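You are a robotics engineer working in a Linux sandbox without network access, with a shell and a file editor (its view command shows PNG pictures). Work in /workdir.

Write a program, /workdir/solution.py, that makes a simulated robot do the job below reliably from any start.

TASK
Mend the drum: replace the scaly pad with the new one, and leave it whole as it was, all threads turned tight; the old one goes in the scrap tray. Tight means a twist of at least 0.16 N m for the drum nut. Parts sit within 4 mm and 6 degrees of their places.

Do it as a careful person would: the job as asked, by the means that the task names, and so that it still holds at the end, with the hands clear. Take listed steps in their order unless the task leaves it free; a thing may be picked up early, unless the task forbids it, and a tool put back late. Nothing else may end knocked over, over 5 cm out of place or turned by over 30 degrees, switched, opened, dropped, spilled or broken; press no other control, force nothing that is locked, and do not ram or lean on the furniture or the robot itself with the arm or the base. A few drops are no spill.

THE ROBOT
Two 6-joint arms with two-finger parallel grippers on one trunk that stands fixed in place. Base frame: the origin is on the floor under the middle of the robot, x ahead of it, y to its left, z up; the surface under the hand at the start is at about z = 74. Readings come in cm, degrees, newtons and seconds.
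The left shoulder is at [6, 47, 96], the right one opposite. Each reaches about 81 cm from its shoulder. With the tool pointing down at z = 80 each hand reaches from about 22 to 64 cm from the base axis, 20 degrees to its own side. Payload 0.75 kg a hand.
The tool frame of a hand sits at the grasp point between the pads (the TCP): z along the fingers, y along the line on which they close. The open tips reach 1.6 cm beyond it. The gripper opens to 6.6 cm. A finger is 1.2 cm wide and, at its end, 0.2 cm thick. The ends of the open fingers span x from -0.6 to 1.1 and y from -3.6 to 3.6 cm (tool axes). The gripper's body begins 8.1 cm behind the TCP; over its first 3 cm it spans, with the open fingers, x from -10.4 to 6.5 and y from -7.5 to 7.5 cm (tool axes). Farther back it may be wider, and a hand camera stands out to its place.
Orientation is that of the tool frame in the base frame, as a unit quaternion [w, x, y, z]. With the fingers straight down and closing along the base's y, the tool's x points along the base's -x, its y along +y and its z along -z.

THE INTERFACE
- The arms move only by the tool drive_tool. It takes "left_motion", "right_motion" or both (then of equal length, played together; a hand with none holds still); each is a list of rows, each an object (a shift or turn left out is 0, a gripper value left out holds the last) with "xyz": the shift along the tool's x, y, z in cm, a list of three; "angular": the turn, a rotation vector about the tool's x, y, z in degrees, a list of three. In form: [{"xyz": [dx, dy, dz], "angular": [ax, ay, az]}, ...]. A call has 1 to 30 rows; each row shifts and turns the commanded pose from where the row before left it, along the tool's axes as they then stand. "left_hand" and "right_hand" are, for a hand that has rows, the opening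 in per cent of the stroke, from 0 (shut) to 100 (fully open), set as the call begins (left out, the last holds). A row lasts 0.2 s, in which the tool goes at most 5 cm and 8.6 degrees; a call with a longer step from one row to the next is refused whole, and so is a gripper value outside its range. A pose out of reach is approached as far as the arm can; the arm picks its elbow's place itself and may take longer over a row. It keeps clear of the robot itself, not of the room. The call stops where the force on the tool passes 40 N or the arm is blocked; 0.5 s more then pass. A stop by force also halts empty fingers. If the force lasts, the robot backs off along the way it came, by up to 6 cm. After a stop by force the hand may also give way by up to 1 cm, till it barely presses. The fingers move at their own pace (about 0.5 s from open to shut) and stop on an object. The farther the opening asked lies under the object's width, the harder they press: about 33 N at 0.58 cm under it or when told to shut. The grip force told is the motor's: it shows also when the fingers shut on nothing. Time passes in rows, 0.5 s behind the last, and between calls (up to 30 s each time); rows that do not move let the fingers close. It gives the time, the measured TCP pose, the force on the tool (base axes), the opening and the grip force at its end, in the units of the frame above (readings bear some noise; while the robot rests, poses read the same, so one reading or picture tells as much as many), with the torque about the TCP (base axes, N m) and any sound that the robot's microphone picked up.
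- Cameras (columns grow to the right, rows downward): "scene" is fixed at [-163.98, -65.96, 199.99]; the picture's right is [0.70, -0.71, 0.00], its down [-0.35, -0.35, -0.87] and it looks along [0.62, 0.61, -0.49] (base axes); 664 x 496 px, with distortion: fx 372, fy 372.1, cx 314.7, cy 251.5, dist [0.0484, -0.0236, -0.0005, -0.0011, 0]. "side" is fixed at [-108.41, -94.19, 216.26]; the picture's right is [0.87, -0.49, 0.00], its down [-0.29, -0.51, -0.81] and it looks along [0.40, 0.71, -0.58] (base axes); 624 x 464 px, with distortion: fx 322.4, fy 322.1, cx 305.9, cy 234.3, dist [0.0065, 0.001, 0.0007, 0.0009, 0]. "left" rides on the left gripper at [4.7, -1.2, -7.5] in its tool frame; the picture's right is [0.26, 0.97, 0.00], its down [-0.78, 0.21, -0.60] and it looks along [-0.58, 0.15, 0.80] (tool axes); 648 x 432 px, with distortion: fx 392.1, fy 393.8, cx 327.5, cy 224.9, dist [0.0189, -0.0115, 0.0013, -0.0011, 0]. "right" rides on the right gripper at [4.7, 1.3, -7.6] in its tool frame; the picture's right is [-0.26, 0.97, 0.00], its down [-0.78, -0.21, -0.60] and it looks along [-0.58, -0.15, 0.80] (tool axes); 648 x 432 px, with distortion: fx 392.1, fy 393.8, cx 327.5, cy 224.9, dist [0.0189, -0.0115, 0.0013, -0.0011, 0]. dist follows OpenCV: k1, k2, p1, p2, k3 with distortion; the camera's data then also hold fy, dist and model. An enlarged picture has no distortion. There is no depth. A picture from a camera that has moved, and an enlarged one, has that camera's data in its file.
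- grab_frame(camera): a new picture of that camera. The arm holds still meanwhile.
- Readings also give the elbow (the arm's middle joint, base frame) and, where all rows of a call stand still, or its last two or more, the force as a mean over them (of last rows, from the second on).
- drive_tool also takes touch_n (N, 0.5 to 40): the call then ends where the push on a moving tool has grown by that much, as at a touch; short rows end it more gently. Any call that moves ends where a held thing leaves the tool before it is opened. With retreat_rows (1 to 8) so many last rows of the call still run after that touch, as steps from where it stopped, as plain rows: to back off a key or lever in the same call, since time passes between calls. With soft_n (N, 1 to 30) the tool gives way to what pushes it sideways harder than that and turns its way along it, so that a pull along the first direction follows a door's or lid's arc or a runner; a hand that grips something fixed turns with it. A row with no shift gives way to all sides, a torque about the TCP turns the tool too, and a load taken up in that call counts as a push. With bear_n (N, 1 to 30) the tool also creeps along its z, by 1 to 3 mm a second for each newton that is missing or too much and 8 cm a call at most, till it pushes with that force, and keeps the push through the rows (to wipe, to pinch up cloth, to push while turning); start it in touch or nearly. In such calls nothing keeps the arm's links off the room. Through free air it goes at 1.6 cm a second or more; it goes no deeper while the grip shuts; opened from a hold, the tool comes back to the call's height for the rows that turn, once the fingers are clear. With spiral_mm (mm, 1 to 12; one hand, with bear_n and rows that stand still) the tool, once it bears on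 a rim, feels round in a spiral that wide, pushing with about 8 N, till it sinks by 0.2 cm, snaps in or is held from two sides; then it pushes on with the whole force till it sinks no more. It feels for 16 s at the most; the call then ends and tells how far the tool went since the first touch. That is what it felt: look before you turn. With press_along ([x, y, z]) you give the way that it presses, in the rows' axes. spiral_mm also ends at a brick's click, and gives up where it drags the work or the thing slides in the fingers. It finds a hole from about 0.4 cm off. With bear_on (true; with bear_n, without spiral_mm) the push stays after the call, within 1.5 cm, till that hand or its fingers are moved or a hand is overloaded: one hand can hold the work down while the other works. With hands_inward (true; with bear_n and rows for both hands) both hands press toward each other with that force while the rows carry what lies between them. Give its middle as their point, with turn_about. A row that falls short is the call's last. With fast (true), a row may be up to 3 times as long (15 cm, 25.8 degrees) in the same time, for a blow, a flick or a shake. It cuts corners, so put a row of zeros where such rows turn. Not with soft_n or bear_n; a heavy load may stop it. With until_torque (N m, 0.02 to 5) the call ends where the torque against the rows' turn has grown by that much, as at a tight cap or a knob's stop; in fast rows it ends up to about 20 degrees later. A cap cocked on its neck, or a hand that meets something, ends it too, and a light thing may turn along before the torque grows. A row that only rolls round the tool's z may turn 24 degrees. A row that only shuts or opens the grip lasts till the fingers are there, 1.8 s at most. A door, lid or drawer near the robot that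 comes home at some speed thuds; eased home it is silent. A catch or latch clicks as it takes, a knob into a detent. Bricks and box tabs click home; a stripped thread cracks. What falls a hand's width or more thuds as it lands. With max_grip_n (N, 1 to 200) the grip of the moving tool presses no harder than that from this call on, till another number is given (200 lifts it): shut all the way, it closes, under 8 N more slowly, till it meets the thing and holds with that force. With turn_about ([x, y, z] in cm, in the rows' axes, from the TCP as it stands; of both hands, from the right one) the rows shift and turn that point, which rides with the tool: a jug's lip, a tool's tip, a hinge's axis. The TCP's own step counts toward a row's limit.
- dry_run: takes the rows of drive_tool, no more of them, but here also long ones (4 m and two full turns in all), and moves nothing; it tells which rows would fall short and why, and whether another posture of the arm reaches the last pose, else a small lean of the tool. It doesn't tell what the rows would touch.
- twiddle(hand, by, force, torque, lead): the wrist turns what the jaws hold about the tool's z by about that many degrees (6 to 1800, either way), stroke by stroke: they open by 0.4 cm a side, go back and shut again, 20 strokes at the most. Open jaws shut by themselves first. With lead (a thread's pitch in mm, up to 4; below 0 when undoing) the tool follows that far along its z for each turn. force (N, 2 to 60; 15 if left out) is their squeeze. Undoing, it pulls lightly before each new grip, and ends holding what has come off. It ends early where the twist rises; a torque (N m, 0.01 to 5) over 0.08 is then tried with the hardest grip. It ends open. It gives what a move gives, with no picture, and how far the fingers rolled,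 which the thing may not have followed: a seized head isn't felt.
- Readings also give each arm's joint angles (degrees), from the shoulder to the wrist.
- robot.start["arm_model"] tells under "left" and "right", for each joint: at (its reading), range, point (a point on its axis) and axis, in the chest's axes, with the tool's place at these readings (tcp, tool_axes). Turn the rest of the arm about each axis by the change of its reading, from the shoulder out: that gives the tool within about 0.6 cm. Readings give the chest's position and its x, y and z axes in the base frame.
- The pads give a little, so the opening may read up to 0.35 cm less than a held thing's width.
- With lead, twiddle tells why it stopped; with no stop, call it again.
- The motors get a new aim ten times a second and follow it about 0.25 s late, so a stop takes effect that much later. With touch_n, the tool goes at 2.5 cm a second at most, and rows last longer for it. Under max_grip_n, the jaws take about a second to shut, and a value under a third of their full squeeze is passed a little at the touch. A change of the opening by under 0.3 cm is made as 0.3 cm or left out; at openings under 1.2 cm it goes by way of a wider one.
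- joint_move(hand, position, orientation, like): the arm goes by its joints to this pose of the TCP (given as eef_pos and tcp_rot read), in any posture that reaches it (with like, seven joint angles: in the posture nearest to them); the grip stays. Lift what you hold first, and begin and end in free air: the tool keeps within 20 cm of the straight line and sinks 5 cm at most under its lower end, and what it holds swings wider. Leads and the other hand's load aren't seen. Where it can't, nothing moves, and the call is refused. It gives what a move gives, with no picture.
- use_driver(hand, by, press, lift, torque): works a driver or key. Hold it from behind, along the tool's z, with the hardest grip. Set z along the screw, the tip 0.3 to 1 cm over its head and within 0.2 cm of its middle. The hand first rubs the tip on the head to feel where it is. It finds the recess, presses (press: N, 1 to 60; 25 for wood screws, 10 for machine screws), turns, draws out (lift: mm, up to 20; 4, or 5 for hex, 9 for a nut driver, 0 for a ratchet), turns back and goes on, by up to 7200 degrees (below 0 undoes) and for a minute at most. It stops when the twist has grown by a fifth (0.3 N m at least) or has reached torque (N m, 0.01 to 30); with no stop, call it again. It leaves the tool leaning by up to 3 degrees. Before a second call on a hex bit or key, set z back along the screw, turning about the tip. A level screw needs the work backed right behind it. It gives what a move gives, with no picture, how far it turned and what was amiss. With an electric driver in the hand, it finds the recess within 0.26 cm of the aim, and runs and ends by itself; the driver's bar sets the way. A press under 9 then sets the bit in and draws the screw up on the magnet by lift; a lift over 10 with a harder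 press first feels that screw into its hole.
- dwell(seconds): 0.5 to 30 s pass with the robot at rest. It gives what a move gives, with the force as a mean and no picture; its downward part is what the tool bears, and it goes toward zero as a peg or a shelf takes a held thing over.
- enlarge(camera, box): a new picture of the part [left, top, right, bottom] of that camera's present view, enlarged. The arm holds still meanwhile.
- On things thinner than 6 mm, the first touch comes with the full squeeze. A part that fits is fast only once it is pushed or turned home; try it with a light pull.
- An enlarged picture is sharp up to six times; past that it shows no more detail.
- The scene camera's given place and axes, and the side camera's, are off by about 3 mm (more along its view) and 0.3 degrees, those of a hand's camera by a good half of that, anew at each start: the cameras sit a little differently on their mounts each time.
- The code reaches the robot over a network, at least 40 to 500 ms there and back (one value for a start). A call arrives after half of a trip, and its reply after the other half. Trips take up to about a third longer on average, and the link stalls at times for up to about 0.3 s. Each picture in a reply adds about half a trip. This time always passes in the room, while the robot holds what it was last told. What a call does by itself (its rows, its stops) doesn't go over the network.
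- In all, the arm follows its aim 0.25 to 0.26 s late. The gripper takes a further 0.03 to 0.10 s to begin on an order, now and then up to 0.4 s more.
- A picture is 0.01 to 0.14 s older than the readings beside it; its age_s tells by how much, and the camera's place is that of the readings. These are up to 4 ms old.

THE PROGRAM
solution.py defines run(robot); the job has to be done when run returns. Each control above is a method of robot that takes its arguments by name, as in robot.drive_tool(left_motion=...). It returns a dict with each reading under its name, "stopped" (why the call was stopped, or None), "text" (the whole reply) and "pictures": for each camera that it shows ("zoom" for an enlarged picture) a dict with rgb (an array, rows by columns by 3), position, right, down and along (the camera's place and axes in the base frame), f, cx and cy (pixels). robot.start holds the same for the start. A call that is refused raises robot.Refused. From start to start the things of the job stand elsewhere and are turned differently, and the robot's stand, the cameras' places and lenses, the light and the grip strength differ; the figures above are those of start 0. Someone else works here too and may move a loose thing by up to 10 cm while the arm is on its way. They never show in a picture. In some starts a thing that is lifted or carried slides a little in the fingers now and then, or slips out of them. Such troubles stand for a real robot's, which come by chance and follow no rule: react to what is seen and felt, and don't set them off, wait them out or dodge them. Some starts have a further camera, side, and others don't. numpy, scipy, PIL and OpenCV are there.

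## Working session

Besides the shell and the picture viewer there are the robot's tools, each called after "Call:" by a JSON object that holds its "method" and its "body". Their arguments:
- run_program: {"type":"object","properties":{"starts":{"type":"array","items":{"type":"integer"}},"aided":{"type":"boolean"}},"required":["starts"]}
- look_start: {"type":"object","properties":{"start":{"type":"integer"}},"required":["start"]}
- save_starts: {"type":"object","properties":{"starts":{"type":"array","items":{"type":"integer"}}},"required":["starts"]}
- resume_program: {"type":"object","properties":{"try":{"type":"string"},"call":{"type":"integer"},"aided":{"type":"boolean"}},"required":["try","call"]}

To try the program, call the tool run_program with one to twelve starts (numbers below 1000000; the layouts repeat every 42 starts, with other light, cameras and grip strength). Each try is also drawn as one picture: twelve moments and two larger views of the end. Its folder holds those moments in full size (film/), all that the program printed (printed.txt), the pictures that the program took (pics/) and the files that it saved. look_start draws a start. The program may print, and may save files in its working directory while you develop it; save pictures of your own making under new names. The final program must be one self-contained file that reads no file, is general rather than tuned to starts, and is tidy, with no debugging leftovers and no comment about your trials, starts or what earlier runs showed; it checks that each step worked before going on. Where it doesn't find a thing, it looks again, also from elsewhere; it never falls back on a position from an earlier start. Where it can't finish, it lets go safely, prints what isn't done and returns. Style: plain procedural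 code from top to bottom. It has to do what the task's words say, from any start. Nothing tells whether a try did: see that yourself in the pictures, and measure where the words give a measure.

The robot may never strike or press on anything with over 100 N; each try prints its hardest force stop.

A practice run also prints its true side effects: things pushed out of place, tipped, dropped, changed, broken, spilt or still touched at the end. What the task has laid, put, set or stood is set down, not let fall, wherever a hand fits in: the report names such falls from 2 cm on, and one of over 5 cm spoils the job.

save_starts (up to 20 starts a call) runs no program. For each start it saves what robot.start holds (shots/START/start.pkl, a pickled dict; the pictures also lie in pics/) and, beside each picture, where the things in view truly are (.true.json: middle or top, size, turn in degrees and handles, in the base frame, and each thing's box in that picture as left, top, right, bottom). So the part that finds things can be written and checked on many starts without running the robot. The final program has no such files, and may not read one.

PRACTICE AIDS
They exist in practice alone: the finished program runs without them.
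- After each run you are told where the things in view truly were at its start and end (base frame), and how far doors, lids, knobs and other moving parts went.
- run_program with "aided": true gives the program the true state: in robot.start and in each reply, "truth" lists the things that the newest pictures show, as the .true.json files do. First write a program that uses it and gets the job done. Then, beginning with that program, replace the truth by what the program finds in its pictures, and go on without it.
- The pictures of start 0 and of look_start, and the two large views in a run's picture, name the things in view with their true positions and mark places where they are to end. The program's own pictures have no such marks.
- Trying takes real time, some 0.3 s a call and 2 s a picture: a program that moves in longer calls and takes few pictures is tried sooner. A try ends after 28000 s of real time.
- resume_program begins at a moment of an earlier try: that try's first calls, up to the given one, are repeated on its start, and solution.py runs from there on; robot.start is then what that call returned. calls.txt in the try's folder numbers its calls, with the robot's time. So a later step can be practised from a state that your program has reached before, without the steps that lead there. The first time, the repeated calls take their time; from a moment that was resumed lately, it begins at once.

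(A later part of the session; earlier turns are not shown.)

```bash
cd /workdir && ls && wc -l src/*.py && cat mk.sh && cat src/a_head.py src/b_arm.py
```

```text
an1.py
an10.py
an2.py
an3.py
an4.py
an5.py
an6.py
an7.py
an8.py
an9.py
base.py
bund.py
common1.py
ctl1.py
dev.py
dev_tail.py
ed.py
ev.py
exp.py
exp1.py
exp2.py
exp_r.py
exp_tools.py
grips.py
jt.py
kin.py
lib.py
mk.sh
mont.py
nt.sh
old
pics
rolls.py
runs
shots
show.py
sol.py
solution.py
src
start0
state.py
strokes.py
t.py
t1.py
t2.py
t3.py
t4.py
t5.py
t6.py
t7.py
t8.py
t9.py
tmp
top.py
tr.py
vis0.py
wds.py
   82 src/a_head.py
  273 src/b_arm.py
  294 src/c_eye.py
   73 src/d_calib.py
   70 src/e_survey.py
  207 src/f_parts.py
   91 src/g_fallen.py
  160 src/h_fasten.py
   87 src/i_pads.py
  115 src/j_job.py
 1452 total
#!/bin/bash
cd /workdir; cat src/[a-y]_*.py > sol.py; cat sol.py ${1:-exp.py} dev_tail.py > solution.py; python3 -m pyflakes sol.py 2>/dev/null; python3 -c "import ast;ast.parse(open('solution.py').read())"
"""Mend the drum: take off bush, nut, collar and wheel, change the pad, and build it up again.

Lengths are in cm, angles in degrees. The arms read their joints some degrees wrong, so each
arm is first calibrated on the drum's wheel, and every part is measured by a hand camera right
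before it is gripped or put in place.
"""
from types import SimpleNamespace

import cv2
import numpy as np
from scipy.ndimage import gaussian_filter1d
from scipy.optimize import least_squares
from scipy.spatial.transform import Rotation

UP = np.array([0., 0., 1.])
UPRIGHT = np.eye(3)
TABLE = 74.0
BOARD = TABLE + 1.2
PIN_TOP = TABLE + 21.6
CARRY = TABLE + 28
STROKE = 6.6
PITCH = 10
PINCH = np.array([.25, 0, 1.2])
TOUCH = 2.2
THREAD = .125
NUT_RUN = .8
TIGHT = .17

# Parts as stacks of cylinders (radius, from, to), measured from their foot. "rings" are further
# edges (x, y, radius, height), "face" is the round face to search for (radius, height), "tint"
# is ln(red/green), ln(blue/green), and "seat" is the foot's height on the drum.
HOLES = [(2.6 * np.cos(a), 2.6 * np.sin(a), .79, 1.2) for a in np.radians(np.arange(0, 360, 60))]
WHEEL = SimpleNamespace(name='end wheel', solids=[(6.8, .8, 1.2), (1.2, 1.2, 2.8)], rings=HOLES + [(0, 0, 1.2, 2.8)],
                        face=(6.8, 1.2), bore=3.5, tint=(-.14, .08), seat=TABLE + 14.6, width=2.25, pinch=2.1, mouth=.8, catch=.3)
COLLAR = SimpleNamespace(name='thrust collar', solids=[(1.1, 0, 1.)], rings=[(0, 0, 1.1, 1.), (0, 0, .55, 1.)],
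                         face=(1.1, 1.), bore=.5, tint=(.85, -.36), seat=TABLE + 17.4, width=2.05, pinch=.75, mouth=0, catch=.25)
NUT = SimpleNamespace(name='drum nut', solids=[(.8, 0, .3), (1.47, .3, 1.4)],
                      rings=[(0, 0, 1.47, 1.4), (0, 0, .43, 1.4), (0, 0, .8, 0)],
                      face=(1.47, 1.4), bore=.45, tint=(.25, -.87), seat=TABLE + 18.4, width=2.78, pinch=.85, mouth=0, catch=.17)
BUSH = SimpleNamespace(name='axle bush', solids=[(.85, 0, 1.73)], rings=[(0, 0, .85, 1.73)],
                       face=(.85, 1.73), bore=0, tint=(.03, -.08), seat=TABLE + 20.05, width=1.6, pinch=1., mouth=0, catch=.14)
PAD = SimpleNamespace(name='new pad', solids=[(6.2, .2, 11.8)], rings=[(0, 0, 6.2, 11.8), (0, 0, 4.27, 11.8)],
                      face=(6.2, 11.8), bore=4.4, tint=(-.42, .18), seat=TABLE + 3.4)
OLD_PAD = SimpleNamespace(**dict(vars(PAD), name='scaly pad', tint=(.06, -.15)))
ORDER = [WHEEL, COLLAR, NUT, BUSH]
TRAY_TINT = (.97, -.13)
TABLE_TINT = (-.07, -.02)

# How far a part may be from where it is expected: three shifts and three turns, as fit() takes them.
UNKNOWN = (3, 3, 2, 5, 5, 10)
ON_TABLE = (1, 1, .3, 1, 1, 10)
ON_DRUM = (1, 1, .5, 2, 2, 10)
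IN_HAND = (.3, .08, .2, .15, .15, 10)
ON_AXLE = (.05, .08, .3, .3, .3, 10)

# The order in which places round about an aim are tried.
ROUND_ABOUT = np.array([(x, y, 0) for x, y in (
    (0, 0), (1, 0), (-1, 0), (0, 1), (0, -1), (0, 0), (2, 0), (-2, 0), (1.4, 1.2), (-1.4, -1.2),
    (1.4, -1.2), (-1.4, 1.2), (0, 2), (0, -2), (3, 0), (-3, 0))])

# Shares of a fitted outline that must lie on edges.
FAIR, GOOD = .55, .8

# The camera's place and the edges of the open fingers (outer edge, tip, inner edge) on the right hand.
MOUNT = np.array([4.7, 1.25, -7.55])
FINGERS = np.array([[[1.081, -4.433, 0], [.885, -3.267, 1.551], [-.138, -3.267, 1.551], [-1.381, -3.741, -1]],
                    [[1.137, 4.249, 0], [.919, 3.289, 1.552], [-.127, 3.278, 1.551], [-1.478, 3.692, -1]]])

# How far each joint trails its command, held back by friction.
SLACK = np.array([.3, .7, .5, .15, .05, .3])
JOINTS = [0, 1, 3, 4, 5, 6]

link = SimpleNamespace(robot=None, now=None, heard='')


class Trouble(Exception):
    """A step did not work."""


class OutOfReach(Trouble):
    """The arm fell short of a pose without meeting anything."""


# ---------------------------------------------------------------- kinematics

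def turn(vector):
    return cv2.Rodrigues(np.radians(np.asarray(vector, float)))[0]


def turn_vector(matrix):
    return Rotation.from_matrix(matrix).as_rotvec(degrees=True)


def heading(angle):
    return np.array([np.cos(np.radians(angle)), np.sin(np.radians(angle)), 0])


def at_height(point, z):
    return np.array([point[0], point[1], z], float)


def new_arm(name, start):
    model = start['arm_model'][name]
    chest = np.array(start['chest position'], float)
    axes = np.array(model['axis'], float)[JOINTS]
    points = np.array(model['point'], float)[JOINTS] + chest
    arm = SimpleNamespace(
        name=name, side=1 if name == 'left' else -1, at=np.array(model['at'], float)[JOINTS],
        limits=np.array(model['range'], float)[JOINTS], axes=axes / np.linalg.norm(axes, axis=1)[:, None],
        points=points, shoulder=points[1], tcp=np.array(model['tcp']) + chest,
        frame=Rotation.from_matrix(np.array(model['tool_axes']).T).as_matrix(),
        offset=np.zeros(6), lag=np.zeros(6), sightings=[], drum=None, drum_axes=UPRIGHT, holds=None)
    return arm


def forward(arm, q):
    """Tool position, tool axes and Jacobian (per degree) at the joint angles q."""
    rot, shift, axes, points = np.eye(3), np.zeros(3), [], []
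    for axis, point, angle in zip(arm.axes, arm.points, q - arm.at):
        axes.append(rot @ axis)
        points.append(rot @ point + shift)
        step = turn(axis * angle)
        shift = shift + rot @ (point - step @ point)
        rot = rot @ step
    p = rot @ arm.tcp + shift
    return p, rot @ arm.frame, np.vstack([np.radians(np.cross(axes, p - np.array(points)).T), np.array(axes).T])


def read_pose(arm):
    w, x, y, z = link.now[arm.name + '_tcp_rot']
    return np.array(link.now[arm.name + '_eef_pos'], float), Rotation.from_quat([x, y, z, w]).as_matrix()


def joints(arm):
    """The joint readings, refined by the more finely given tool position."""
    q = np.array(link.now[arm.name + '_joint angles'], float)[JOINTS]
    p, rot = read_pose(arm)
    p0, rot0, jacobian = forward(arm, q)
    weight = np.array([100, 100, 100, 24, 24, 24.])
    miss = np.r_[p - p0, turn_vector(rot @ rot0.T)]
    return q + np.linalg.lstsq(np.vstack([jacobian * weight[:, None], 28 * np.eye(6)]),
                               np.r_[miss * weight, np.zeros(6)], rcond=None)[0]


def pose(arm):
    """Where the tool truly is, as far as the calibration tells."""
    return forward(arm, joints(arm) + arm.offset)[:2]


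def held_foot(arm):
    p, rot = pose(arm)
    return p + rot @ arm.holds.p


def inverse(arm, p, rot, q):
    """Joint readings, near q, at which the tool truly has the given pose."""
    for _ in range(60):
        p0, rot0, jacobian = forward(arm, q + arm.offset)
        miss = np.r_[p - p0, turn_vector(rot @ rot0.T)]
        if np.abs(miss).max() < 1e-3:
            break
        step = np.linalg.solve(jacobian.T @ jacobian + 1e-5 * np.eye(6), jacobian.T @ miss)
        q = np.clip(q + step * min(1, 15 / np.abs(step).max()), arm.limits[:, 0] + 3, arm.limits[:, 1] - 3)
    return q


def bearing(arm, point):
    return np.degrees(np.arctan2(point[1] - arm.shoulder[1], point[0] - arm.shoulder[0]))


def pointing(yaw, pitch):
    """Tool axes for fingers that point down, raised by pitch toward the direction yaw."""
    return turn([0, 0, yaw]) @ turn([0, -pitch, 0]) @ np.diag([-1., 1., -1.])


def stretch(arm, p, rot):
    """Distance from the shoulder to the wrist."""
    return np.linalg.norm(p - 20 * rot[:, 2] - arm.shoulder)


# ---------------------------------------------------------------- motion

def drive(arm, rows, opening=None, **options):
    """Play the rows. False if the arm was stopped or fell short."""
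    if opening is not None:
        options[arm.name + '_hand'] = float(np.clip(100 * opening / STROKE, 0, 100))
    for first in range(0, len(rows), 30):
        try:
            link.now = link.robot.drive_tool(**{arm.name + '_motion': rows[first:first + 30]}, **options)
        except link.robot.Refused as refusal:
            raise Trouble('a move was refused: %s' % refusal)
        text, stopped = link.now['text'], link.now['stopped']
        link.heard += ''.join(line for line in text.splitlines() if line.startswith('heard'))
        if stopped:
            arm.lag = np.zeros(6)
        if arm.holds and (link.now[arm.name + '_opening'] < arm.holds.least or 'left the tool' in (stopped or '')):
            part = arm.holds.part
            part.place, part.fallen, arm.holds = held_foot(arm), True, None
            raise Trouble('the %s slipped out of the fingers' % part.name)
        if stopped or 'out of reach' in text:
            return False
    return True


def rows_between(arm, q0, q1, step):
    """Rows that lead on a straight line from the pose at q0 to the pose at q1."""
    (p0, rot, _), (p1, rot1, _) = forward(arm, q0), forward(arm, q1)
    twist = turn_vector(rot.T @ rot1)
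    count = int(max(1, np.ceil(np.linalg.norm(p1 - p0) / step), np.ceil(np.linalg.norm(twist) / min(8.4, 5 * step))))
    rows = []
    for _ in range(count):
        rows.append({'xyz': (rot.T @ (p1 - p0) / count).tolist(), 'angular': (twist / count).tolist()})
        rot = rot @ turn(twist / count)
    return rows


def path(arm, q, p, rot, step):
    """Joint readings along the straight way from the pose at q to the given pose."""
    p0, rot0, _ = forward(arm, q + arm.offset)
    twist = turn_vector(rot @ rot0.T)
    count = int(max(1, np.ceil(np.linalg.norm(p - p0) / step), np.ceil(np.linalg.norm(twist) / 7)))
    way = [q]
    for share in np.arange(1, count + 1) / count:
        way.append(inverse(arm, p0 + share * (p - p0), turn(share * twist) @ rot0, way[-1]))
    return way[1:]


def can_go(arm, poses):
    """Whether the arm gets through these poses within its joints' ranges and with its wrist bent."""
    way = [joints(arm)]
    for p, rot in poses:
        way += path(arm, way[-1], p, rot, 3.)
    way = np.array(way[1:])
    return bool((way > arm.limits[:, 0] + 6).all() and (way < arm.limits[:, 1] - 6).all() and way[:, 4].min() > 8
                and all(24 < stretch(arm, p, rot) < 57 for p, rot in poses))


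def travel(arm, p, rot, step=3., **options):
    """One straight move, with the joints' lag allowed for; it ends within some millimetres."""
    q, rows = joints(arm), []
    for after in path(arm, q, p, rot, step):
        lag = np.clip(arm.lag + 6 * (after - q), -SLACK, SLACK)
        rows += rows_between(arm, q + arm.lag, after + lag, 1.6 * step)
        q, arm.lag = after, lag
    return drive(arm, rows, **options)


def nudge(arm, change, first=np.zeros(6), **options):
    """Change the joints' commands a little, the part "first" ahead of the rest, and keep track of their lag."""
    q = joints(arm)
    rows = rows_between(arm, q, q + first, 1.6) if np.abs(first).max() > .25 else []
    rows += rows_between(arm, q + first * bool(rows), q + change, .6)
    done = drive(arm, rows + [{}], **options)
    moved = joints(arm) - q
    if done:
        arm.lag = np.where(np.abs(moved) > .15, SLACK * np.sign(moved), np.clip(arm.lag + change - moved, -SLACK, SLACK))
    return done, moved


def settle(arm, p, rot, across=.05, along=.12, tries=14, **options):
    """Bring the tool to a nearby pose, moving as few joints as will do. False if it didn't get there."""
    weight = np.array([50, 50, 20, 1.7, 1.7, 1.7])
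    for attempt in range(tries + 1):
        p0, rot0, jacobian = forward(arm, joints(arm) + arm.offset)
        miss = np.r_[p - p0, turn_vector(rot @ rot0.T)]
        if np.hypot(*miss[:2]) < across and abs(miss[2]) < along and np.linalg.norm(miss[3:]) < 1.3:
            return True
        if attempt == tries:
            break
        best = np.inf
        for choice in np.ndindex(2, 2, 2, 2):
            used = np.flatnonzero(choice[:3] + (1, 1) + choice[3:])
            system = np.vstack([jacobian[:, used] * weight[:, None], .3 * np.eye(len(used))])
            wish = np.r_[miss * weight, np.zeros(len(used))]
            x = np.linalg.lstsq(system, wish, rcond=None)[0]
            cost = ((system @ x - wish) ** 2).sum() + .7 * len(used)
            if cost < best:
                best, need = cost, np.zeros(6)
                need[used] = x
        take_up = np.where(need != 0, .9 * SLACK * np.sign(need) - arm.lag, -.3 * arm.lag)
        done, moved = nudge(arm, .9 * need + take_up, take_up, **options)
        if not done:
            break
        stuck = (np.abs(need) > .1) & (np.abs(moved) < .1)
        arm.lag -= stuck * np.sign(need) * SLACK * .25
    return False


def grip(arm, opening, force=200):
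    drive(arm, [{}] * 3, opening, max_grip_n=force)
    return link.now[arm.name + '_opening']


def load(arm):
    """The torque (N m) with which the shoulder's lifting joint is pushed up."""
    column = forward(arm, joints(arm))[2][:, 1]
    wrench = np.r_[np.degrees(link.now[arm.name + '_ft_force']) / 100, link.now[arm.name + '_wrist_torque']]
    return column @ wrench * np.sign(column[2])


def heave(arm, angle):
    """Raise (or lower) the arm by its lifting joint alone, which keeps the tool from straying sideways."""
    change = np.zeros(6)
    change[1] = angle * np.sign(forward(arm, joints(arm))[2][2, 1])
    return nudge(arm, change)[0]


def dive(arm, depth, limit=TOUCH):
    """Sink in small steps. True if the tool got that deep, False if it met something before."""
    bottom = pose(arm)[0][2] - depth
    for _ in range(30):
        if not heave(arm, -.3) or load(arm) > limit:
            break
        if pose(arm)[0][2] < bottom:
            return True
    return False


def ease(arm, rise=0.):
    """Take the pressure off whatever the tool bears on, and rise by so much."""
    top = pose(arm)[0][2] + rise
    for _ in range(20):
        if load(arm) < .3 * TOUCH and (not rise or pose(arm)[0][2] > top):
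            break
        heave(arm, .5)


def reach(arm, p, rot, step=3., **options):
    """Travel to a pose; it is trouble if the arm doesn't get there."""
    for _ in range(2):
        travel(arm, p, rot, step, **options)
        there, axes = pose(arm)
        if np.linalg.norm(there - p) < 1.6 and np.linalg.norm(turn_vector(axes @ rot.T)) < 7:
            return
        if link.now['stopped']:
            raise Trouble('the %s arm was stopped on its way to %s' % (arm.name, np.round(p)))
    raise OutOfReach('the %s arm could not get to %s' % (arm.name, np.round(p)))


def go_over(arm, p, rot, **options):
    """Go to a pose by way of a height that clears the drum."""
    here, axes = pose(arm)
    far = np.linalg.norm((p - here)[:2]) > 12
    height = max(CARRY if far else min(here[2], p[2]), p[2] if p[2] < CARRY else CARRY)
    if here[2] < height - 1.5:
        reach(arm, at_height(here, height), axes)
    if p[2] < height - 1.5:
        reach(arm, at_height(p, height), rot)
    reach(arm, p, rot, **options)


def rest(arm):
    yaw = -20 * arm.side
    go_over(arm, at_height(arm.shoulder + 32 * heading(yaw), TABLE + 36), pointing(yaw, 0), opening=STROKE)
```

```bash
cd /workdir && cat src/c_eye.py
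```

```text
# ---------------------------------------------------------------- pictures

def camera_axes(picture):
    return Rotation.from_matrix(np.stack([picture['right'], picture['down'], picture['along']], 1)).as_matrix()


def project(view, points):
    local = (points - view.eye) @ view.axes
    depth = np.maximum(local[..., 2], .5)
    x, y = local[..., 0] / depth, local[..., 1] / depth
    k1, k2, p1, p2, k3 = view.dist
    r2 = np.minimum(x * x + y * y, 1.5)
    gain = 1 + r2 * (k1 + r2 * (k2 + r2 * k3))
    x, y = x * gain + 2 * p1 * x * y + p2 * (r2 + 2 * x * x), y * gain + p1 * (r2 + 2 * y * y) + 2 * p2 * x * y
    return np.stack([x, y], -1) * view.focal + view.centre


def new_view(picture, eye, axes):
    image = 16 * np.sqrt(picture['rgb'].astype(np.float32))
    slope = np.linalg.norm(cv2.Sobel(cv2.GaussianBlur(image, (0, 0), 1.), cv2.CV_32F, 1, 0) / 8, axis=2)
    covered = np.ones(image.shape[:2], np.uint8)
    covered[3:-3, 3:-3] = 0
    return SimpleNamespace(image=image, grain=max(.5, float(np.median(slope))), covered=covered, eye=eye, axes=axes,
                           focal=np.array([picture['f'], picture.get('fy', picture['f'])]),
                           centre=np.array([picture['cx'], picture['cy']]), dist=picture.get('dist', np.zeros(5)))


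def cover(view, points, margin):
    """Mark the part of the picture that lies behind a convex body."""
    hull = cv2.convexHull(np.clip(project(view, points), -5000, 5000).astype(np.int32))
    cv2.fillConvexPoly(view.covered, hull, 1)
    cv2.polylines(view.covered, [hull], True, 1, 2 * margin)


def finger_edges(arm):
    closed = (STROKE - link.now[arm.name + '_opening']) / 2
    return (FINGERS + np.array([[[0, closed, 0]], [[0, -closed, 0]]])) * [1, -arm.side, 1]


def view_of(arm, picture):
    p, rot = pose(arm)
    view = new_view(picture, p + rot @ arm.eye, rot @ arm.eye_axes)
    view.q, view.tcp, view.rot = joints(arm), p, rot
    for finger in finger_edges(arm):
        ends = [finger[1] + 3.5 * (finger[0] - finger[1]), finger[2] + 2.6 * (finger[3] - finger[2])]
        cover(view, p + np.vstack([finger, ends]) @ rot.T, 4)
    return view


def look(arm):
    return view_of(arm, link.robot.grab_frame(camera=arm.name)['pictures'][arm.name])


def sample(image, pixels, mode=cv2.INTER_LINEAR):
    pixels = pixels.astype(np.float32)
    return cv2.remap(image, pixels[..., 0], pixels[..., 1], mode, borderMode=cv2.BORDER_REPLICATE)


def find_edges(view, points, tangents, window):
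    """Look for an edge across each model point. Gives how far off it is (pixels), how clear it is,
    and how that distance changes as the point moves."""
    pixels = project(view, points)
    along = project(view, points + .01 * tangents) - pixels
    along /= np.linalg.norm(along, axis=1)[:, None] + 1e-12
    normal = along[:, ::-1] * [1, -1]
    rate = np.stack([((project(view, points + .01 * e) - pixels) * normal).sum(1) * 100 for e in np.eye(3)], 1)
    steps = np.arange(-window - 2, window + 2.01, .5)
    lines = pixels[:, None] + steps[None, :, None] * normal[:, None]
    profile = sum(sample(view.image, lines + shift * along[:, None]) for shift in (-1.5, 0, 1.5)) / 3
    slope = 2 * np.linalg.norm(gaussian_filter1d(profile, 1.6, axis=1, order=1), axis=2)
    peak = np.zeros(slope.shape, bool)
    peak[:, 3:-3] = (slope[:, 3:-3] >= slope[:, 2:-4]) & (slope[:, 3:-3] > slope[:, 4:-2])
    peak &= sample(view.covered, lines, cv2.INTER_NEAREST) == 0
    score = peak * np.minimum(slope, 12 * view.grain + .2 * slope) * np.exp(-.5 * (steps / (.7 * window)) ** 2)
    row, best = np.arange(len(points)), np.clip(score.argmax(1), 1, len(steps) - 2)
    before, top, after = slope[row, best - 1], slope[row, best], slope[row, best + 1]
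    distance = steps[best] + .25 * np.clip((before - after) / np.minimum(before - 2 * top + after, -1e-6), -1, 1)
    return distance, peak[row, best] * top / view.grain, rate


def robust_step(rates, distances, weights, scale, stiffness, pull):
    """Least-squares step in which outliers count for little; stiffness draws it toward pull."""
    x = np.zeros(rates.shape[1])
    for spread in (2 * scale, 1.5 * scale, scale, scale, scale, scale):
        w = weights / (1 + ((rates @ x - distances) / spread) ** 2) / max(scale, 1) ** 2
        x = np.linalg.solve(rates.T @ (w[:, None] * rates) + stiffness, rates.T @ (w * distances) + stiffness @ pull)
    return x


def calibrate_camera(arm, picture):
    """Find the camera's place on the hand from the edges of the open fingers. False if they aren't found."""
    arm.eye_axes = read_pose(arm)[1].T @ camera_axes(picture)
    mount = MOUNT * [1, -arm.side, 1]
    view = new_view(picture, mount, arm.eye_axes)
    points, tangents = [], []
    for finger in finger_edges(arm):
        for a, b, count, end in zip(finger[:-1], finger[1:], (12, 6, 12), (.12, .2, .12)):
            points += [a + t * (b - a) for t in np.linspace(end, 1 - end, count)]
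            tangents += [b - a] * count
    best = -1
    for seed in np.vstack([np.zeros(3), .35 * np.eye(3), -.35 * np.eye(3)]):
        view.eye = mount + seed
        for window in (20, 16, 10, 5, 3):
            distance, clear, rate = find_edges(view, np.array(points), np.array(tangents), window)
            view.eye = view.eye + robust_step(-rate, distance, 1. * (clear > 3), window / 5, 2 * np.eye(3), mount - view.eye)
        support = np.mean((np.abs(distance) < 1) & (clear > 3))
        if support > best:
            best, arm.eye = support, view.eye
        if best > .9:
            break
    return best > .65


# ---------------------------------------------------------------- finding round parts

def circle(x, y, radius, z, count):
    angles = np.linspace(0, 2 * np.pi, count, endpoint=False)
    outward = np.stack([np.cos(angles), np.sin(angles), np.zeros(count)], 1)
    return radius * outward + [x, y, z], outward


def hidden(points, eye, solids):
    """Which of the points lie behind or inside one of the cylinders."""
    ray = eye - points
    a, b = (ray[:, :2] ** 2).sum(1), (points[:, :2] * ray[:, :2]).sum(1)
    result = np.zeros(len(points), bool)
    for radius, low, high in solids:
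        square = b * b - a * ((points[:, :2] ** 2).sum(1) - (radius - .03) ** 2)
        root = np.sqrt(np.maximum(square, 0))
        t0, t1 = (low + .02 - points[:, 2]) / ray[:, 2], (high - .02 - points[:, 2]) / ray[:, 2]
        enter = np.maximum(np.maximum((-b - root) / a, np.minimum(t0, t1)), 0)
        leave = np.minimum(np.minimum((-b + root) / a, np.maximum(t0, t1)), 1)
        result |= (square > 0) & (enter < leave)
    return result


def outline(shape, eye):
    """Points and tangents along the edges of a shape that can be seen from eye."""
    per_cm = 70 / np.linalg.norm(eye - [0, 0, shape.solids[0][2]])
    points, tangents = [], []
    rims = [(ring, 0) for ring in shape.rings]
    for radius, low, high in shape.solids:
        if (0, 0, radius, high) not in shape.rings:
            rims.append(((0, 0, radius, high), -1 if eye[2] > high else 1))
        rims.append(((0, 0, radius, low), 1 if eye[2] > low else -1))
        count = int((high - low) * per_cm * np.hypot(*eye[:2]) / np.linalg.norm(eye - [0, 0, high]))
        if count > 1 and np.hypot(*eye[:2]) > 1.3 * radius:
            for side in (-1, 1):
                angle = np.degrees(np.arctan2(eye[1], eye[0]) + side * np.arccos(radius / np.hypot(*eye[:2])))
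                points.append(radius * heading(angle) + np.linspace(low, high, count + 2)[1:-1, None] * UP)
                tangents.append(np.tile(UP, (count, 1)))
    for ring, half in rims:
        rim, outward = circle(*ring, int(np.clip(2 * np.pi * ring[2] * per_cm, 12, 130)))
        keep = half * ((eye - rim) * outward).sum(1) >= 0
        points.append(rim[keep])
        tangents.append(np.cross(UP, outward[keep]))
    points, tangents = np.vstack(points), np.vstack(tangents)
    keep = ~hidden(points, eye, shape.solids + getattr(shape, 'screens', []))
    return points[keep], tangents[keep]


def measure(view, shape, p, rot, window):
    points, tangents = outline(shape, np.linalg.solve(rot, view.eye - p))
    points, tangents = points @ rot.T, tangents @ rot.T
    keep = sample(view.covered, project(view, p + points)[None], cv2.INTER_NEAREST)[0] == 0
    if not keep.any():
        return np.zeros(0), np.zeros(0), np.zeros((0, 6)), len(keep)
    distance, clear, rate = find_edges(view, p + points[keep], tangents[keep], window)
    return distance, clear, np.hstack([rate, np.radians(np.cross(points[keep], rate))]), len(keep)


def fit(views, shape, p, rot=UPRIGHT, play=ON_TABLE, windows=(8, 5, 3, 2)):
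    """Draw a shape onto the edges in the views. play tells how far it may be off along, and turned
    about, the camera's level direction of sight, its side and the vertical. The result holds the
    shape's foot and axes, the share of its outline that is in view, and the share of that on edges."""
    side = np.cross(UP, views[0].rot[:, 1])
    frame = np.kron(np.eye(2), turn([0, 0, np.degrees(np.arctan2(side[1], side[0]))]))
    stiffness = frame @ np.diag(.6 / np.array(play) ** 2) @ frame.T
    total = np.zeros(6)
    for window in tuple(windows) + (None,):
        distance, clear, rate, count = zip(*[measure(view, shape, p, rot, window or 4) for view in views])
        distance, clear, rate = np.concatenate(distance), np.concatenate(clear), np.vstack(rate)
        if window:
            x = robust_step(rate, distance, np.clip((clear - 2) / 3, 0, 1), window / 4, stiffness, -total)
            p, rot, total = p + x[:3], turn(x[3:]) @ rot, total + x
    on_edge = (np.abs(distance) < 1) & (clear > 3)
    return SimpleNamespace(p=p, rot=rot, seen=len(distance) / sum(count), support=on_edge.sum() / max(len(distance), 20),
                           merit=2 * on_edge.sum() - len(distance))


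def fit_wheel(view, shape, foot, play, windows):
    """Fit the wheel by its rim, turn it till its holes match those in the picture, then fit the whole shape."""
    level = play if play is UNKNOWN else play[:3] + (.05, .05, 10)
    rim = fit([view], SimpleNamespace(solids=shape.solids[:1], rings=[]), foot, UPRIGHT, level, windows)
    holes = SimpleNamespace(solids=shape.solids[:1], rings=HOLES, screens=shape.solids + getattr(shape, 'screens', []))
    scores = []
    for angle in range(0, 60, 3):
        distance, clear = measure(view, holes, rim.p, rim.rot @ turn([0, 0, angle]), 4)[:2]
        scores.append((np.clip(clear - 2, 0, 6) * np.exp(-distance ** 2 / 8)).sum())
    found = fit([view], holes, rim.p, rim.rot @ turn([0, 0, 3 * np.argmax(scores)]), level, (6, 4))
    return fit([view], shape, found.p, found.rot, play, (4, 3, 2, 2))


def plan(view, centre, half, cell):
    """The picture as a map of the level plane through centre: places, colours and what isn't covered."""
    steps = np.arange(-half, half + cell / 2, cell)
    places = centre + np.stack(np.meshgrid(steps, steps, [0], indexing='xy'), -1)[:, :, 0]
    pixels = project(view, places)
    blur = .4 * cell * view.focal[0] / np.linalg.norm(centre - view.eye)
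    return (places, sample(cv2.GaussianBlur(view.image, (0, 0), max(blur, .5)), pixels),
            sample(view.covered, pixels, cv2.INTER_NEAREST) == 0)


def tint(colours):
    return 2 * np.log((colours[..., [0, 2]] + 4) / (colours[..., 1:2] + 4))


def spot(view, part, foot, radius):
    """The likeliest places of a part's foot within radius of foot, by its round face and its colour."""
    size, height = part.face
    cell = size / 10
    places, colours, free = plan(view, foot + height * UP, radius + 1.4 * size, cell)
    gx, gy = cv2.Sobel(colours, cv2.CV_32F, 1, 0) / 8, cv2.Sobel(colours, cv2.CV_32F, 0, 1) / 8
    inner = cv2.erode(free.astype(np.float32), np.ones((3, 3)))
    weight = inner / ((gx * gx + gy * gy).sum(2) + (4 * view.grain) ** 2)
    x, y = np.meshgrid(np.arange(-13., 14), np.arange(-13., 14))
    ring = np.exp(-.5 * (np.hypot(x, y) - 10) ** 2) / (x * x + y * y + 1e-9)

    def gather(image, kernel):
        return cv2.filter2D(image.astype(np.float32), -1, kernel, borderType=cv2.BORDER_CONSTANT)

    whole = ring * (x * x + y * y)
    edge = gather((gx * gx - gy * gy).sum(2) * weight, ring * (x * x - y * y))
    edge += gather(2 * (gx * gy).sum(2) * weight, ring * 2 * x * y)
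    edge /= .7 * gather(inner, whole) + .3 * whole.sum()
    disc = 1. * (np.hypot(x, y) < 9.3) * (np.hypot(x, y) >= 10 * part.bore / size)
    alike = np.exp(-.5 * ((tint(colours) - part.tint) ** 2).sum(2) / .22 ** 2)
    score = edge * gather(alike * free, disc) / (.7 * gather(free, disc) + .3 * disc.sum())
    score *= np.linalg.norm(places[..., :2] - foot[:2], axis=2) <= radius
    peaks = (score == cv2.dilate(score, np.ones((7, 7)))) & (score > max(.03, .5 * score.max()))
    return (places[peaks] - height * UP)[np.argsort(-score[peaks])[:3]]


def locate(view, part, foot, radius, play=ON_TABLE, shape=None):
    """Find an upright part whose foot is within radius of the given place, or give None."""
    shape = shape or part
    pixels = part.face[0] * view.focal[0] / np.linalg.norm(foot + part.face[1] * UP - view.eye)
    windows = [w for w in (20, 14, 9, 6, 4) if w < max(pixels / 6, 5)]
    best = None
    for rise in (0, -.6, .6):
        for place in spot(view, part, foot + rise * max(play[2], .6) * UP, radius):
            if part is WHEEL:
                found = fit_wheel(view, shape, place, play, windows)
            else:
                found = fit([view], shape, place, UPRIGHT, play, windows + [3, 2])
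            if found.seen > .3 and found.support > (best.support if best else FAIR):
                best = found
        if best and best.support > GOOD:
            break
    return best


def refit(view, shape, p, rot, play, shifts):
    """Fit a shape where it is expected, and if that is poor, also from each of the shifted places."""
    best = fit([view], shape, p, rot, play, (6, 4, 3, 2))
    if best.support < GOOD:
        for shift in shifts:
            found = fit([view], shape, p + shift, rot, play, (5, 3, 2))
            if found.seen > .3 and found.support > best.support + .02:
                best = found
    return best if best.support > FAIR else None


def has_colour(view, part, foot):
    """Whether the picture shows a part's colour where that part would be if it stood at foot."""
    size, height = part.face
    face = foot + circle(0, 0, .6 * size + .4 * part.bore, height / 2, 24)[0]
    return np.mean(np.linalg.norm(tint(sample(view.image, project(view, face)[None])) - part.tint, axis=2) < .42) > .7


def stack(seated, loose):
    """The wheel, the axle and the seated parts as one shape. Loose parts only hide what lies behind them."""
    shape = SimpleNamespace(solids=list(WHEEL.solids), rings=list(WHEEL.rings), screens=[])
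    for part in seated:
        rise = part.seat - WHEEL.seat
        shape.solids += [(radius, low + rise, high + rise) for radius, low, high in part.solids]
        shape.rings += [(x, y, radius, z + rise) for x, y, radius, z in part.rings[:1]]
    for part in loose:
        rise = part.seat - WHEEL.seat
        shape.screens.append((part.face[0] + .2, rise, rise + part.face[1] + (NUT_RUN if part is NUT else .2)))
    if BUSH not in seated:
        shape.solids.append((.3, PIN_TOP - 1.6 - WHEEL.seat, PIN_TOP - .1 - WHEEL.seat))
    return shape
```

```bash
cd /workdir && cat src/d_calib.py src/e_survey.py src/f_parts.py
```

```text
# ---------------------------------------------------------------- calibration

def note_sighting(arm, view, wheel):
    arm.sightings.append((view.q, view.rot.T @ (wheel.p - view.tcp), view.rot.T @ wheel.rot[:, 2]))


def sighted(arm, sighting, offset):
    """The wheel's foot and axis by one sighting, if the joints read wrong by offset."""
    q, foot, axis = sighting
    p, rot, _ = forward(arm, q + offset)
    return p + rot @ foot, rot @ axis


def fit_offsets(arms):
    """Find the errors of the joint readings that make all sightings show one upright wheel."""
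    def misses(x):
        result = [x[2:] / 1.8]
        for arm, offset in zip(arms, x[2:].reshape(-1, 6)):
            for sighting in arm.sightings:
                foot, axis = sighted(arm, sighting, offset)
                result += [(foot - [x[0], x[1], WHEEL.seat]) / .1, axis[:2] / .006]
        return np.concatenate(result)

    first = sighted(arms[0], arms[0].sightings[0], arms[0].offset)[0]
    x = least_squares(misses, np.r_[first[:2], np.zeros(6 * len(arms))], loss='soft_l1', f_scale=2).x
    for arm, offset in zip(arms, x[2:].reshape(-1, 6)):
        arm.offset = offset
        arm.drum = sighted(arm, arm.sightings[-1], offset)[0]
    return misses(x)


def view_from(arm, target, pitch, distance, swing=0):
    """Look at target from that distance, with the fingers raised by at least pitch."""
    ray = arm.eye_axes @ [0, -.2, .98]
    for pitch in range(pitch, 65, 3):
        rot = pointing(bearing(arm, target) + swing, pitch)
        p = target - rot @ (distance * ray + arm.eye)
        if stretch(arm, p, rot) < 57.5:
            break
    try:
        go_over(arm, p, rot, opening=STROKE)
    except OutOfReach:
        pass
    return look(arm)


def find_drum(arms, arm):
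    """Search the table for the drum's wheel, and calibrate the arm on a first view of it."""
    gazes = [other.drum for other in arms if other.drum is not None]
    gazes += [np.array([x, y, WHEEL.seat]) for x, y in ((41, 0), (41, -15), (41, 15), (30, 0), (54, 0))]
    for gaze in gazes:
        view = view_from(arm, gaze, 0, 36)
        wheel = locate(view, WHEEL, gaze, 16, UNKNOWN, stack(ORDER[1:], []))
        if wheel and wheel.seen > .6:
            note_sighting(arm, view, wheel)
            fit_offsets([other for other in arms if other.sightings])
            return
    raise Trouble('the drum was not found')


def calibrate(arms, arm):
    rest_of_stack = stack(ORDER[1:], [])
    find_drum(arms, arm)
    for pitch, distance, swing in ((24, 25, 0), (5, 27, -30 * arm.side), (5, 27, 30 * arm.side), (0, 24, 0)):
        view = view_from(arm, arm.drum + 1.2 * UP, pitch, distance, swing)
        wheel = locate(view, WHEEL, arm.drum, 4, UNKNOWN, rest_of_stack)
        if wheel:
            note_sighting(arm, view, wheel)
            fit_offsets([other for other in arms if other.sightings])
    if len(arm.sightings) < 3:
        raise Trouble('the %s arm could not be calibrated' % arm.name)



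# ---------------------------------------------------------------- the surroundings

def bare_table(views, centre):
    """A map round centre: its places, and how far from each the smooth, bare table top goes on."""
    bare, rough = False, False
    for view in views:
        places, colours, free = plan(view, centre, 24, .5)
        free = cv2.erode(free.astype(np.uint8), np.ones((3, 3)), borderValue=0) > 0
        shades, tints = np.log(colours + 4), tint(colours)
        slope = np.hypot(cv2.Sobel(shades, cv2.CV_32F, 1, 0), cv2.Sobel(shades, cv2.CV_32F, 0, 1)).max(2) / 8
        near = free & (np.linalg.norm(places - centre, axis=2) < 11) & (np.linalg.norm(tints - TABLE_TINT, axis=2) < .4)
        usual = np.median(tints[near], axis=0) if near.any() else TABLE_TINT
        bare = bare | free & (np.linalg.norm(tints - usual, axis=2) < .08)
        rough = rough | free & (slope > .014)
    return places, .5 * cv2.distanceTransform(cv2.medianBlur(np.uint8(bare & ~rough), 3), cv2.DIST_L2, 5)


def choose_places(arm, parts, margin=3.5):
    """Give each part a free place on the table beside the board, with that margin if there is so much."""
    centre = at_height(arm.drum + [0, 52 * arm.side, 0], TABLE)
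    views = []
    for swing in (-12, 12, 0, -25, 25):
        target = at_height(arm.shoulder + 36 * heading(bearing(arm, centre) + swing), TABLE)
        views.append(view_from(arm, target, -10, 40))
        places, room = bare_table(views, centre)
        away = np.linalg.norm((places - arm.shoulder)[..., :2], axis=2)
        room *= (places[..., 0] > 31) & (away > 28) & (away < 50) & (np.linalg.norm((places - PAD.place)[..., :2], axis=2) > 18)
        for part in parts:
            size = part.face[0]
            score = np.minimum(room - size, margin) - .04 * np.abs(away - 31 - 2 * size)
            best = np.unravel_index(score.argmax(), score.shape)
            part.home = places[best] if room[best] > size + 2 else None
            room = np.minimum(room, np.linalg.norm(places - places[best], axis=2) - size - 1)
        if len(views) > 1 and all(part.home is not None for part in parts):
            return
    raise Trouble('there is no free place on the table for the parts')


def seek(arm, part, foot, radius, shape=None, play=ON_TABLE):
    """Find an upright part near a place, looking from further sides if need be. None if it isn't there."""
    distance = 20 + 2.6 * part.face[0]
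    for x, y in ((0, 0), (0, 1), (0, -1), (1, 0), (-1, 0), (1, 1), (1, -1)):
        target = foot + part.face[1] * UP + .6 * radius * np.array([x, y, 0])
        found = locate(view_from(arm, target, 0, distance), part, foot, radius, play, shape)
        if found and found.seen > .55:
            return found


def search(arm, part, *where, **how):
    found = seek(arm, part, *where, **how)
    if not found:
        raise Trouble('the %s was not found' % part.name)
    return found


def find_tray(arm):
    """The middle of the scrap tray's floor."""
    for x, y in ((0, 26), (0, 33), (0, 19), (7, 26), (-7, 26)):
        centre = at_height(arm.drum + [x, y * arm.side, 0], BOARD + 2.2)
        places, colours, free = plan(view_from(arm, centre, -5, 42), centre, 26, .4)
        red = np.uint8(free & (np.linalg.norm(tint(colours) - TRAY_TINT, axis=2) < .42))
        count, labels, stats, _ = cv2.connectedComponentsWithStats(cv2.morphologyEx(red, cv2.MORPH_OPEN, np.ones((3, 3))))
        if count > 1:
            patch = places[labels == 1 + stats[1:, cv2.CC_STAT_AREA].argmax()]
            middle, size, _ = cv2.minAreaRect(patch[:, :2].astype(np.float32))
            if 16.5 < min(size) and max(size) < 22:
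                return at_height(middle, BOARD + .4)
    raise Trouble('the scrap tray was not found')


# ---------------------------------------------------------------- handling the wheel and the small parts

def on_axle(arm, z):
    """The point of the drum's axis at the height z, by this arm's last sight of the drum."""
    return arm.drum + (z - WHEEL.seat) * UP


def off_axle(arm, point):
    return np.linalg.norm((point - arm.drum)[:2])


def working(arm, place, swing=0):
    return pointing(bearing(arm, place) + swing, PITCH)


def note_drum(arm, wheel):
    """Take the axle's place, at the height of its thread, from a close sight of the wheel."""
    arm.drum = wheel.p + 5.5 * (wheel.rot[:, 2] - UP)


def see_on_axle(arm, part):
    """Measure the drum from close above. Gives the wheel if the part is on the axle, else None."""
    shape = stack([], ORDER[1:ORDER.index(part) + 1])
    for attempt in range(3):
        go_over(arm, on_axle(arm, PIN_TOP + 5 + 3 * attempt), working(arm, arm.drum), opening=STROKE)
        view = look(arm)
        wheel = locate(view, WHEEL, arm.drum, 2.5, ON_DRUM, shape)
        if wheel and abs(wheel.p[2] - WHEEL.seat) < 1:
            note_drum(arm, wheel)
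            foot = on_axle(arm, part.seat + NUT_RUN / 2 * (part is NUT))
            return wheel if part is WHEEL or has_colour(view, part, foot) else None
    if part is not WHEEL:
        raise Trouble('the drum could not be measured')


def hover(arm, part, foot, rot):
    """Stand with the open fingers just over a part."""
    p = foot + (part.pinch + 1.5) * UP - rot @ PINCH
    reach(arm, p, rot, 1.5, opening=part.width + 2)
    settle(arm, p, rot, .2, .5, 3)


def close_on(arm, part, foot, axes=UPRIGHT):
    p, rot = pose(arm)
    if abs(grip(arm, 0) - part.width) > .35:
        raise Trouble('the fingers did not close on the %s as they should' % part.name)
    arm.holds = SimpleNamespace(part=part, p=rot.T @ (foot - p) * [1, 0, 1], rot=rot.T @ axes, least=part.width - .6)


def pinch(arm, part, foot, axes, rot):
    """Come down on a part from just over it and grip it."""
    settle(arm, foot + part.pinch * UP - rot @ PINCH, rot, .08, .12, 8)
    close_on(arm, part, foot, axes)


def see_held(arm, view):
    """Measure how the part sits in the fingers, and mark what it hides in the view."""
    held = arm.holds
    shifts = [view.rot @ [x, 0, z] for x in (-.3, 0, .3) for z in (-.3, 0, .3, .6)]
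    found = refit(view, held.part, view.tcp + view.rot @ held.p, view.rot @ held.rot, IN_HAND, shifts)
    if found:
        held.p, held.rot = view.rot.T @ (found.p - view.tcp), view.rot.T @ found.rot
    rims = [circle(0, 0, radius, z, 24)[0] for radius, low, high in held.part.solids for z in (low, high)]
    cover(view, view.tcp + (held.p + np.vstack(rims) @ held.rot.T) @ view.rot.T, 5)


def carrying(arm, foot):
    """The tool's pose at which the held part stands upright with its foot at the given place."""
    rot = working(arm, foot)
    rot = turn(np.degrees(np.cross(rot @ arm.holds.rot[:, 2], UP))) @ rot
    return foot - rot @ arm.holds.p, rot


def slide(arm, p, rot):
    """Go straight up or down in short steps, as along the axle. False if something is in the way."""
    start = pose(arm)[0][2]
    for z in np.linspace(start, p[2], int(np.ceil(abs(p[2] - start) / 1.4)) + 1)[1:]:
        travel(arm, at_height(p, z), rot, .7)
        settle(arm, at_height(p, z), rot, .15, .5, 2)
        if abs(load(arm)) > 2.5 * TOUCH:
            return False
    return True


def go_up(arm, height):
    p, rot = pose(arm)
    reach(arm, p + height * UP, rot, 1.)


def open_on(arm, gap):
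    """Open the fingers by so much."""
    part = arm.holds.part
    part.place, arm.holds = held_foot(arm), None
    grip(arm, part.width + gap)


def let_go(arm):
    ease(arm)
    open_on(arm, 2)
    go_up(arm, 4)


def see_wheel_below(arm):
    """With a part in the hand, measure that part and the wheel under it."""
    view, part = look(arm), arm.holds.part
    see_held(arm, view)
    return part is not WHEEL and locate(view, WHEEL, arm.drum, 1.5, ON_DRUM, stack([], ORDER[1:ORDER.index(part)]))


def lift_off(arm):
    """Draw the held part up off the axle."""
    part = arm.holds.part
    foot = at_height(arm.drum, PIN_TOP - part.mouth + .8)
    p, rot = pose(arm)
    if part is NUT:
        slide(arm, p + 1.2 * UP, rot)
        wheel = see_wheel_below(arm)
        if wheel and wheel.p[2] > arm.drum[2] + .55:
            slide(arm, p, rot)
            raise Trouble('the nut is still on its thread')
    if not slide(arm, at_height(p, (foot - rot @ arm.holds.p)[2]), rot):
        raise Trouble('the %s sticks on the axle' % part.name)
    reach(arm, *carrying(arm, at_height(foot, PIN_TOP + 3.5)))
    see_held(arm, look(arm))


def set_down(arm):
    """Stand the held part on its place on the table."""
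    part = arm.holds.part
    go_over(arm, *carrying(arm, part.home + 4 * UP))
    see_held(arm, look(arm))
    reach(arm, *carrying(arm, part.home + 1.2 * UP), 1.)
    if dive(arm, 2.5):
        raise Trouble('the %s did not meet the table' % part.name)
    let_go(arm)


def clear_way(arm, part):
    """Tool axes that keep the open fingers off the parts next to this one."""
    def room(swing):
        side = (part.width / 2 + 1.5) * heading(bearing(arm, part.place) + swing + 90)
        return min(1.5, *[np.linalg.norm(part.place + way * side - other.place) - other.face[0]
                          for other in ORDER if other is not part for way in (-1, 1)])

    return working(arm, part.place, max((0, 30, -30, 60, -60, 90), key=room))


def pick_up(arm, part):
    """Find a part on the table, stand it up if need be, and lift it."""
    for _ in range(10):
        if part.fallen:
            found = hunt(arm, part)
            part.place, part.fallen = found.p, found.rot[2, 2] < .8
            if part.fallen:
                turn_over(arm, part, found)
                continue
        view = view_from(arm, part.place + part.face[1] * UP, PITCH, 13 + part.face[0])
        found = locate(view, part, part.place, 3)
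        if not found or np.linalg.norm(found.p - part.place) > 1.2:
            found = found or seek(arm, part, part.place, 13)
            part.place, part.fallen = found.p if found else part.place, not found
            continue
        part.place = found.p
        rot = clear_way(arm, part)
        hover(arm, part, found.p, rot)
        if refit(look(arm), part, found.p, found.rot, ON_TABLE, []):
            pinch(arm, part, found.p, found.rot, rot)
            reach(arm, *carrying(arm, part.place + 4 * UP), 1.)
            see_held(arm, look(arm))
            return
    raise Trouble('the %s could not be picked up' % part.name)


def thread_on(arm):
    """Get the hole of the held part over the axle's tip."""
    part = arm.holds.part
    for number, shift in enumerate(ROUND_ABOUT):
        if number % 5 == 0:
            go_over(arm, *carrying(arm, on_axle(arm, PIN_TOP + 3.5)))
            wheel = see_wheel_below(arm)
            if wheel:
                note_drum(arm, wheel)
            reach(arm, *carrying(arm, on_axle(arm, PIN_TOP - part.mouth + 1.)), 1.)
        aim = on_axle(arm, PIN_TOP - part.mouth + .4) + part.catch * turn(bearing(arm, arm.drum) * UP) @ shift
        settle(arm, *carrying(arm, aim), .05, .2, 8)
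        if dive(arm, held_foot(arm)[2] - aim[2] + 1.):
            return
        ease(arm, aim[2] - held_foot(arm)[2] + .1)
    raise Trouble('the %s did not go onto the axle' % part.name)


def put_on(arm, height):
    """Thread the held part onto the axle and work it down till its foot rests at that height."""
    thread_on(arm)
    for shift in ROUND_ABOUT[:10]:
        rest_at = on_axle(arm, height) + .15 * shift
        settle(arm, *carrying(arm, at_height(rest_at, held_foot(arm)[2])), .07, .4, 3)
        if held_foot(arm)[2] < rest_at[2] + 1 or slide(arm, *carrying(arm, rest_at + .5 * UP)):
            dive(arm, 1.5)
        if held_foot(arm)[2] < rest_at[2] - .7:
            break
        if held_foot(arm)[2] < rest_at[2] + .45:
            return
        ease(arm, .2)
    raise Trouble('the %s does not come to rest on its seat' % arm.holds.part.name)
```

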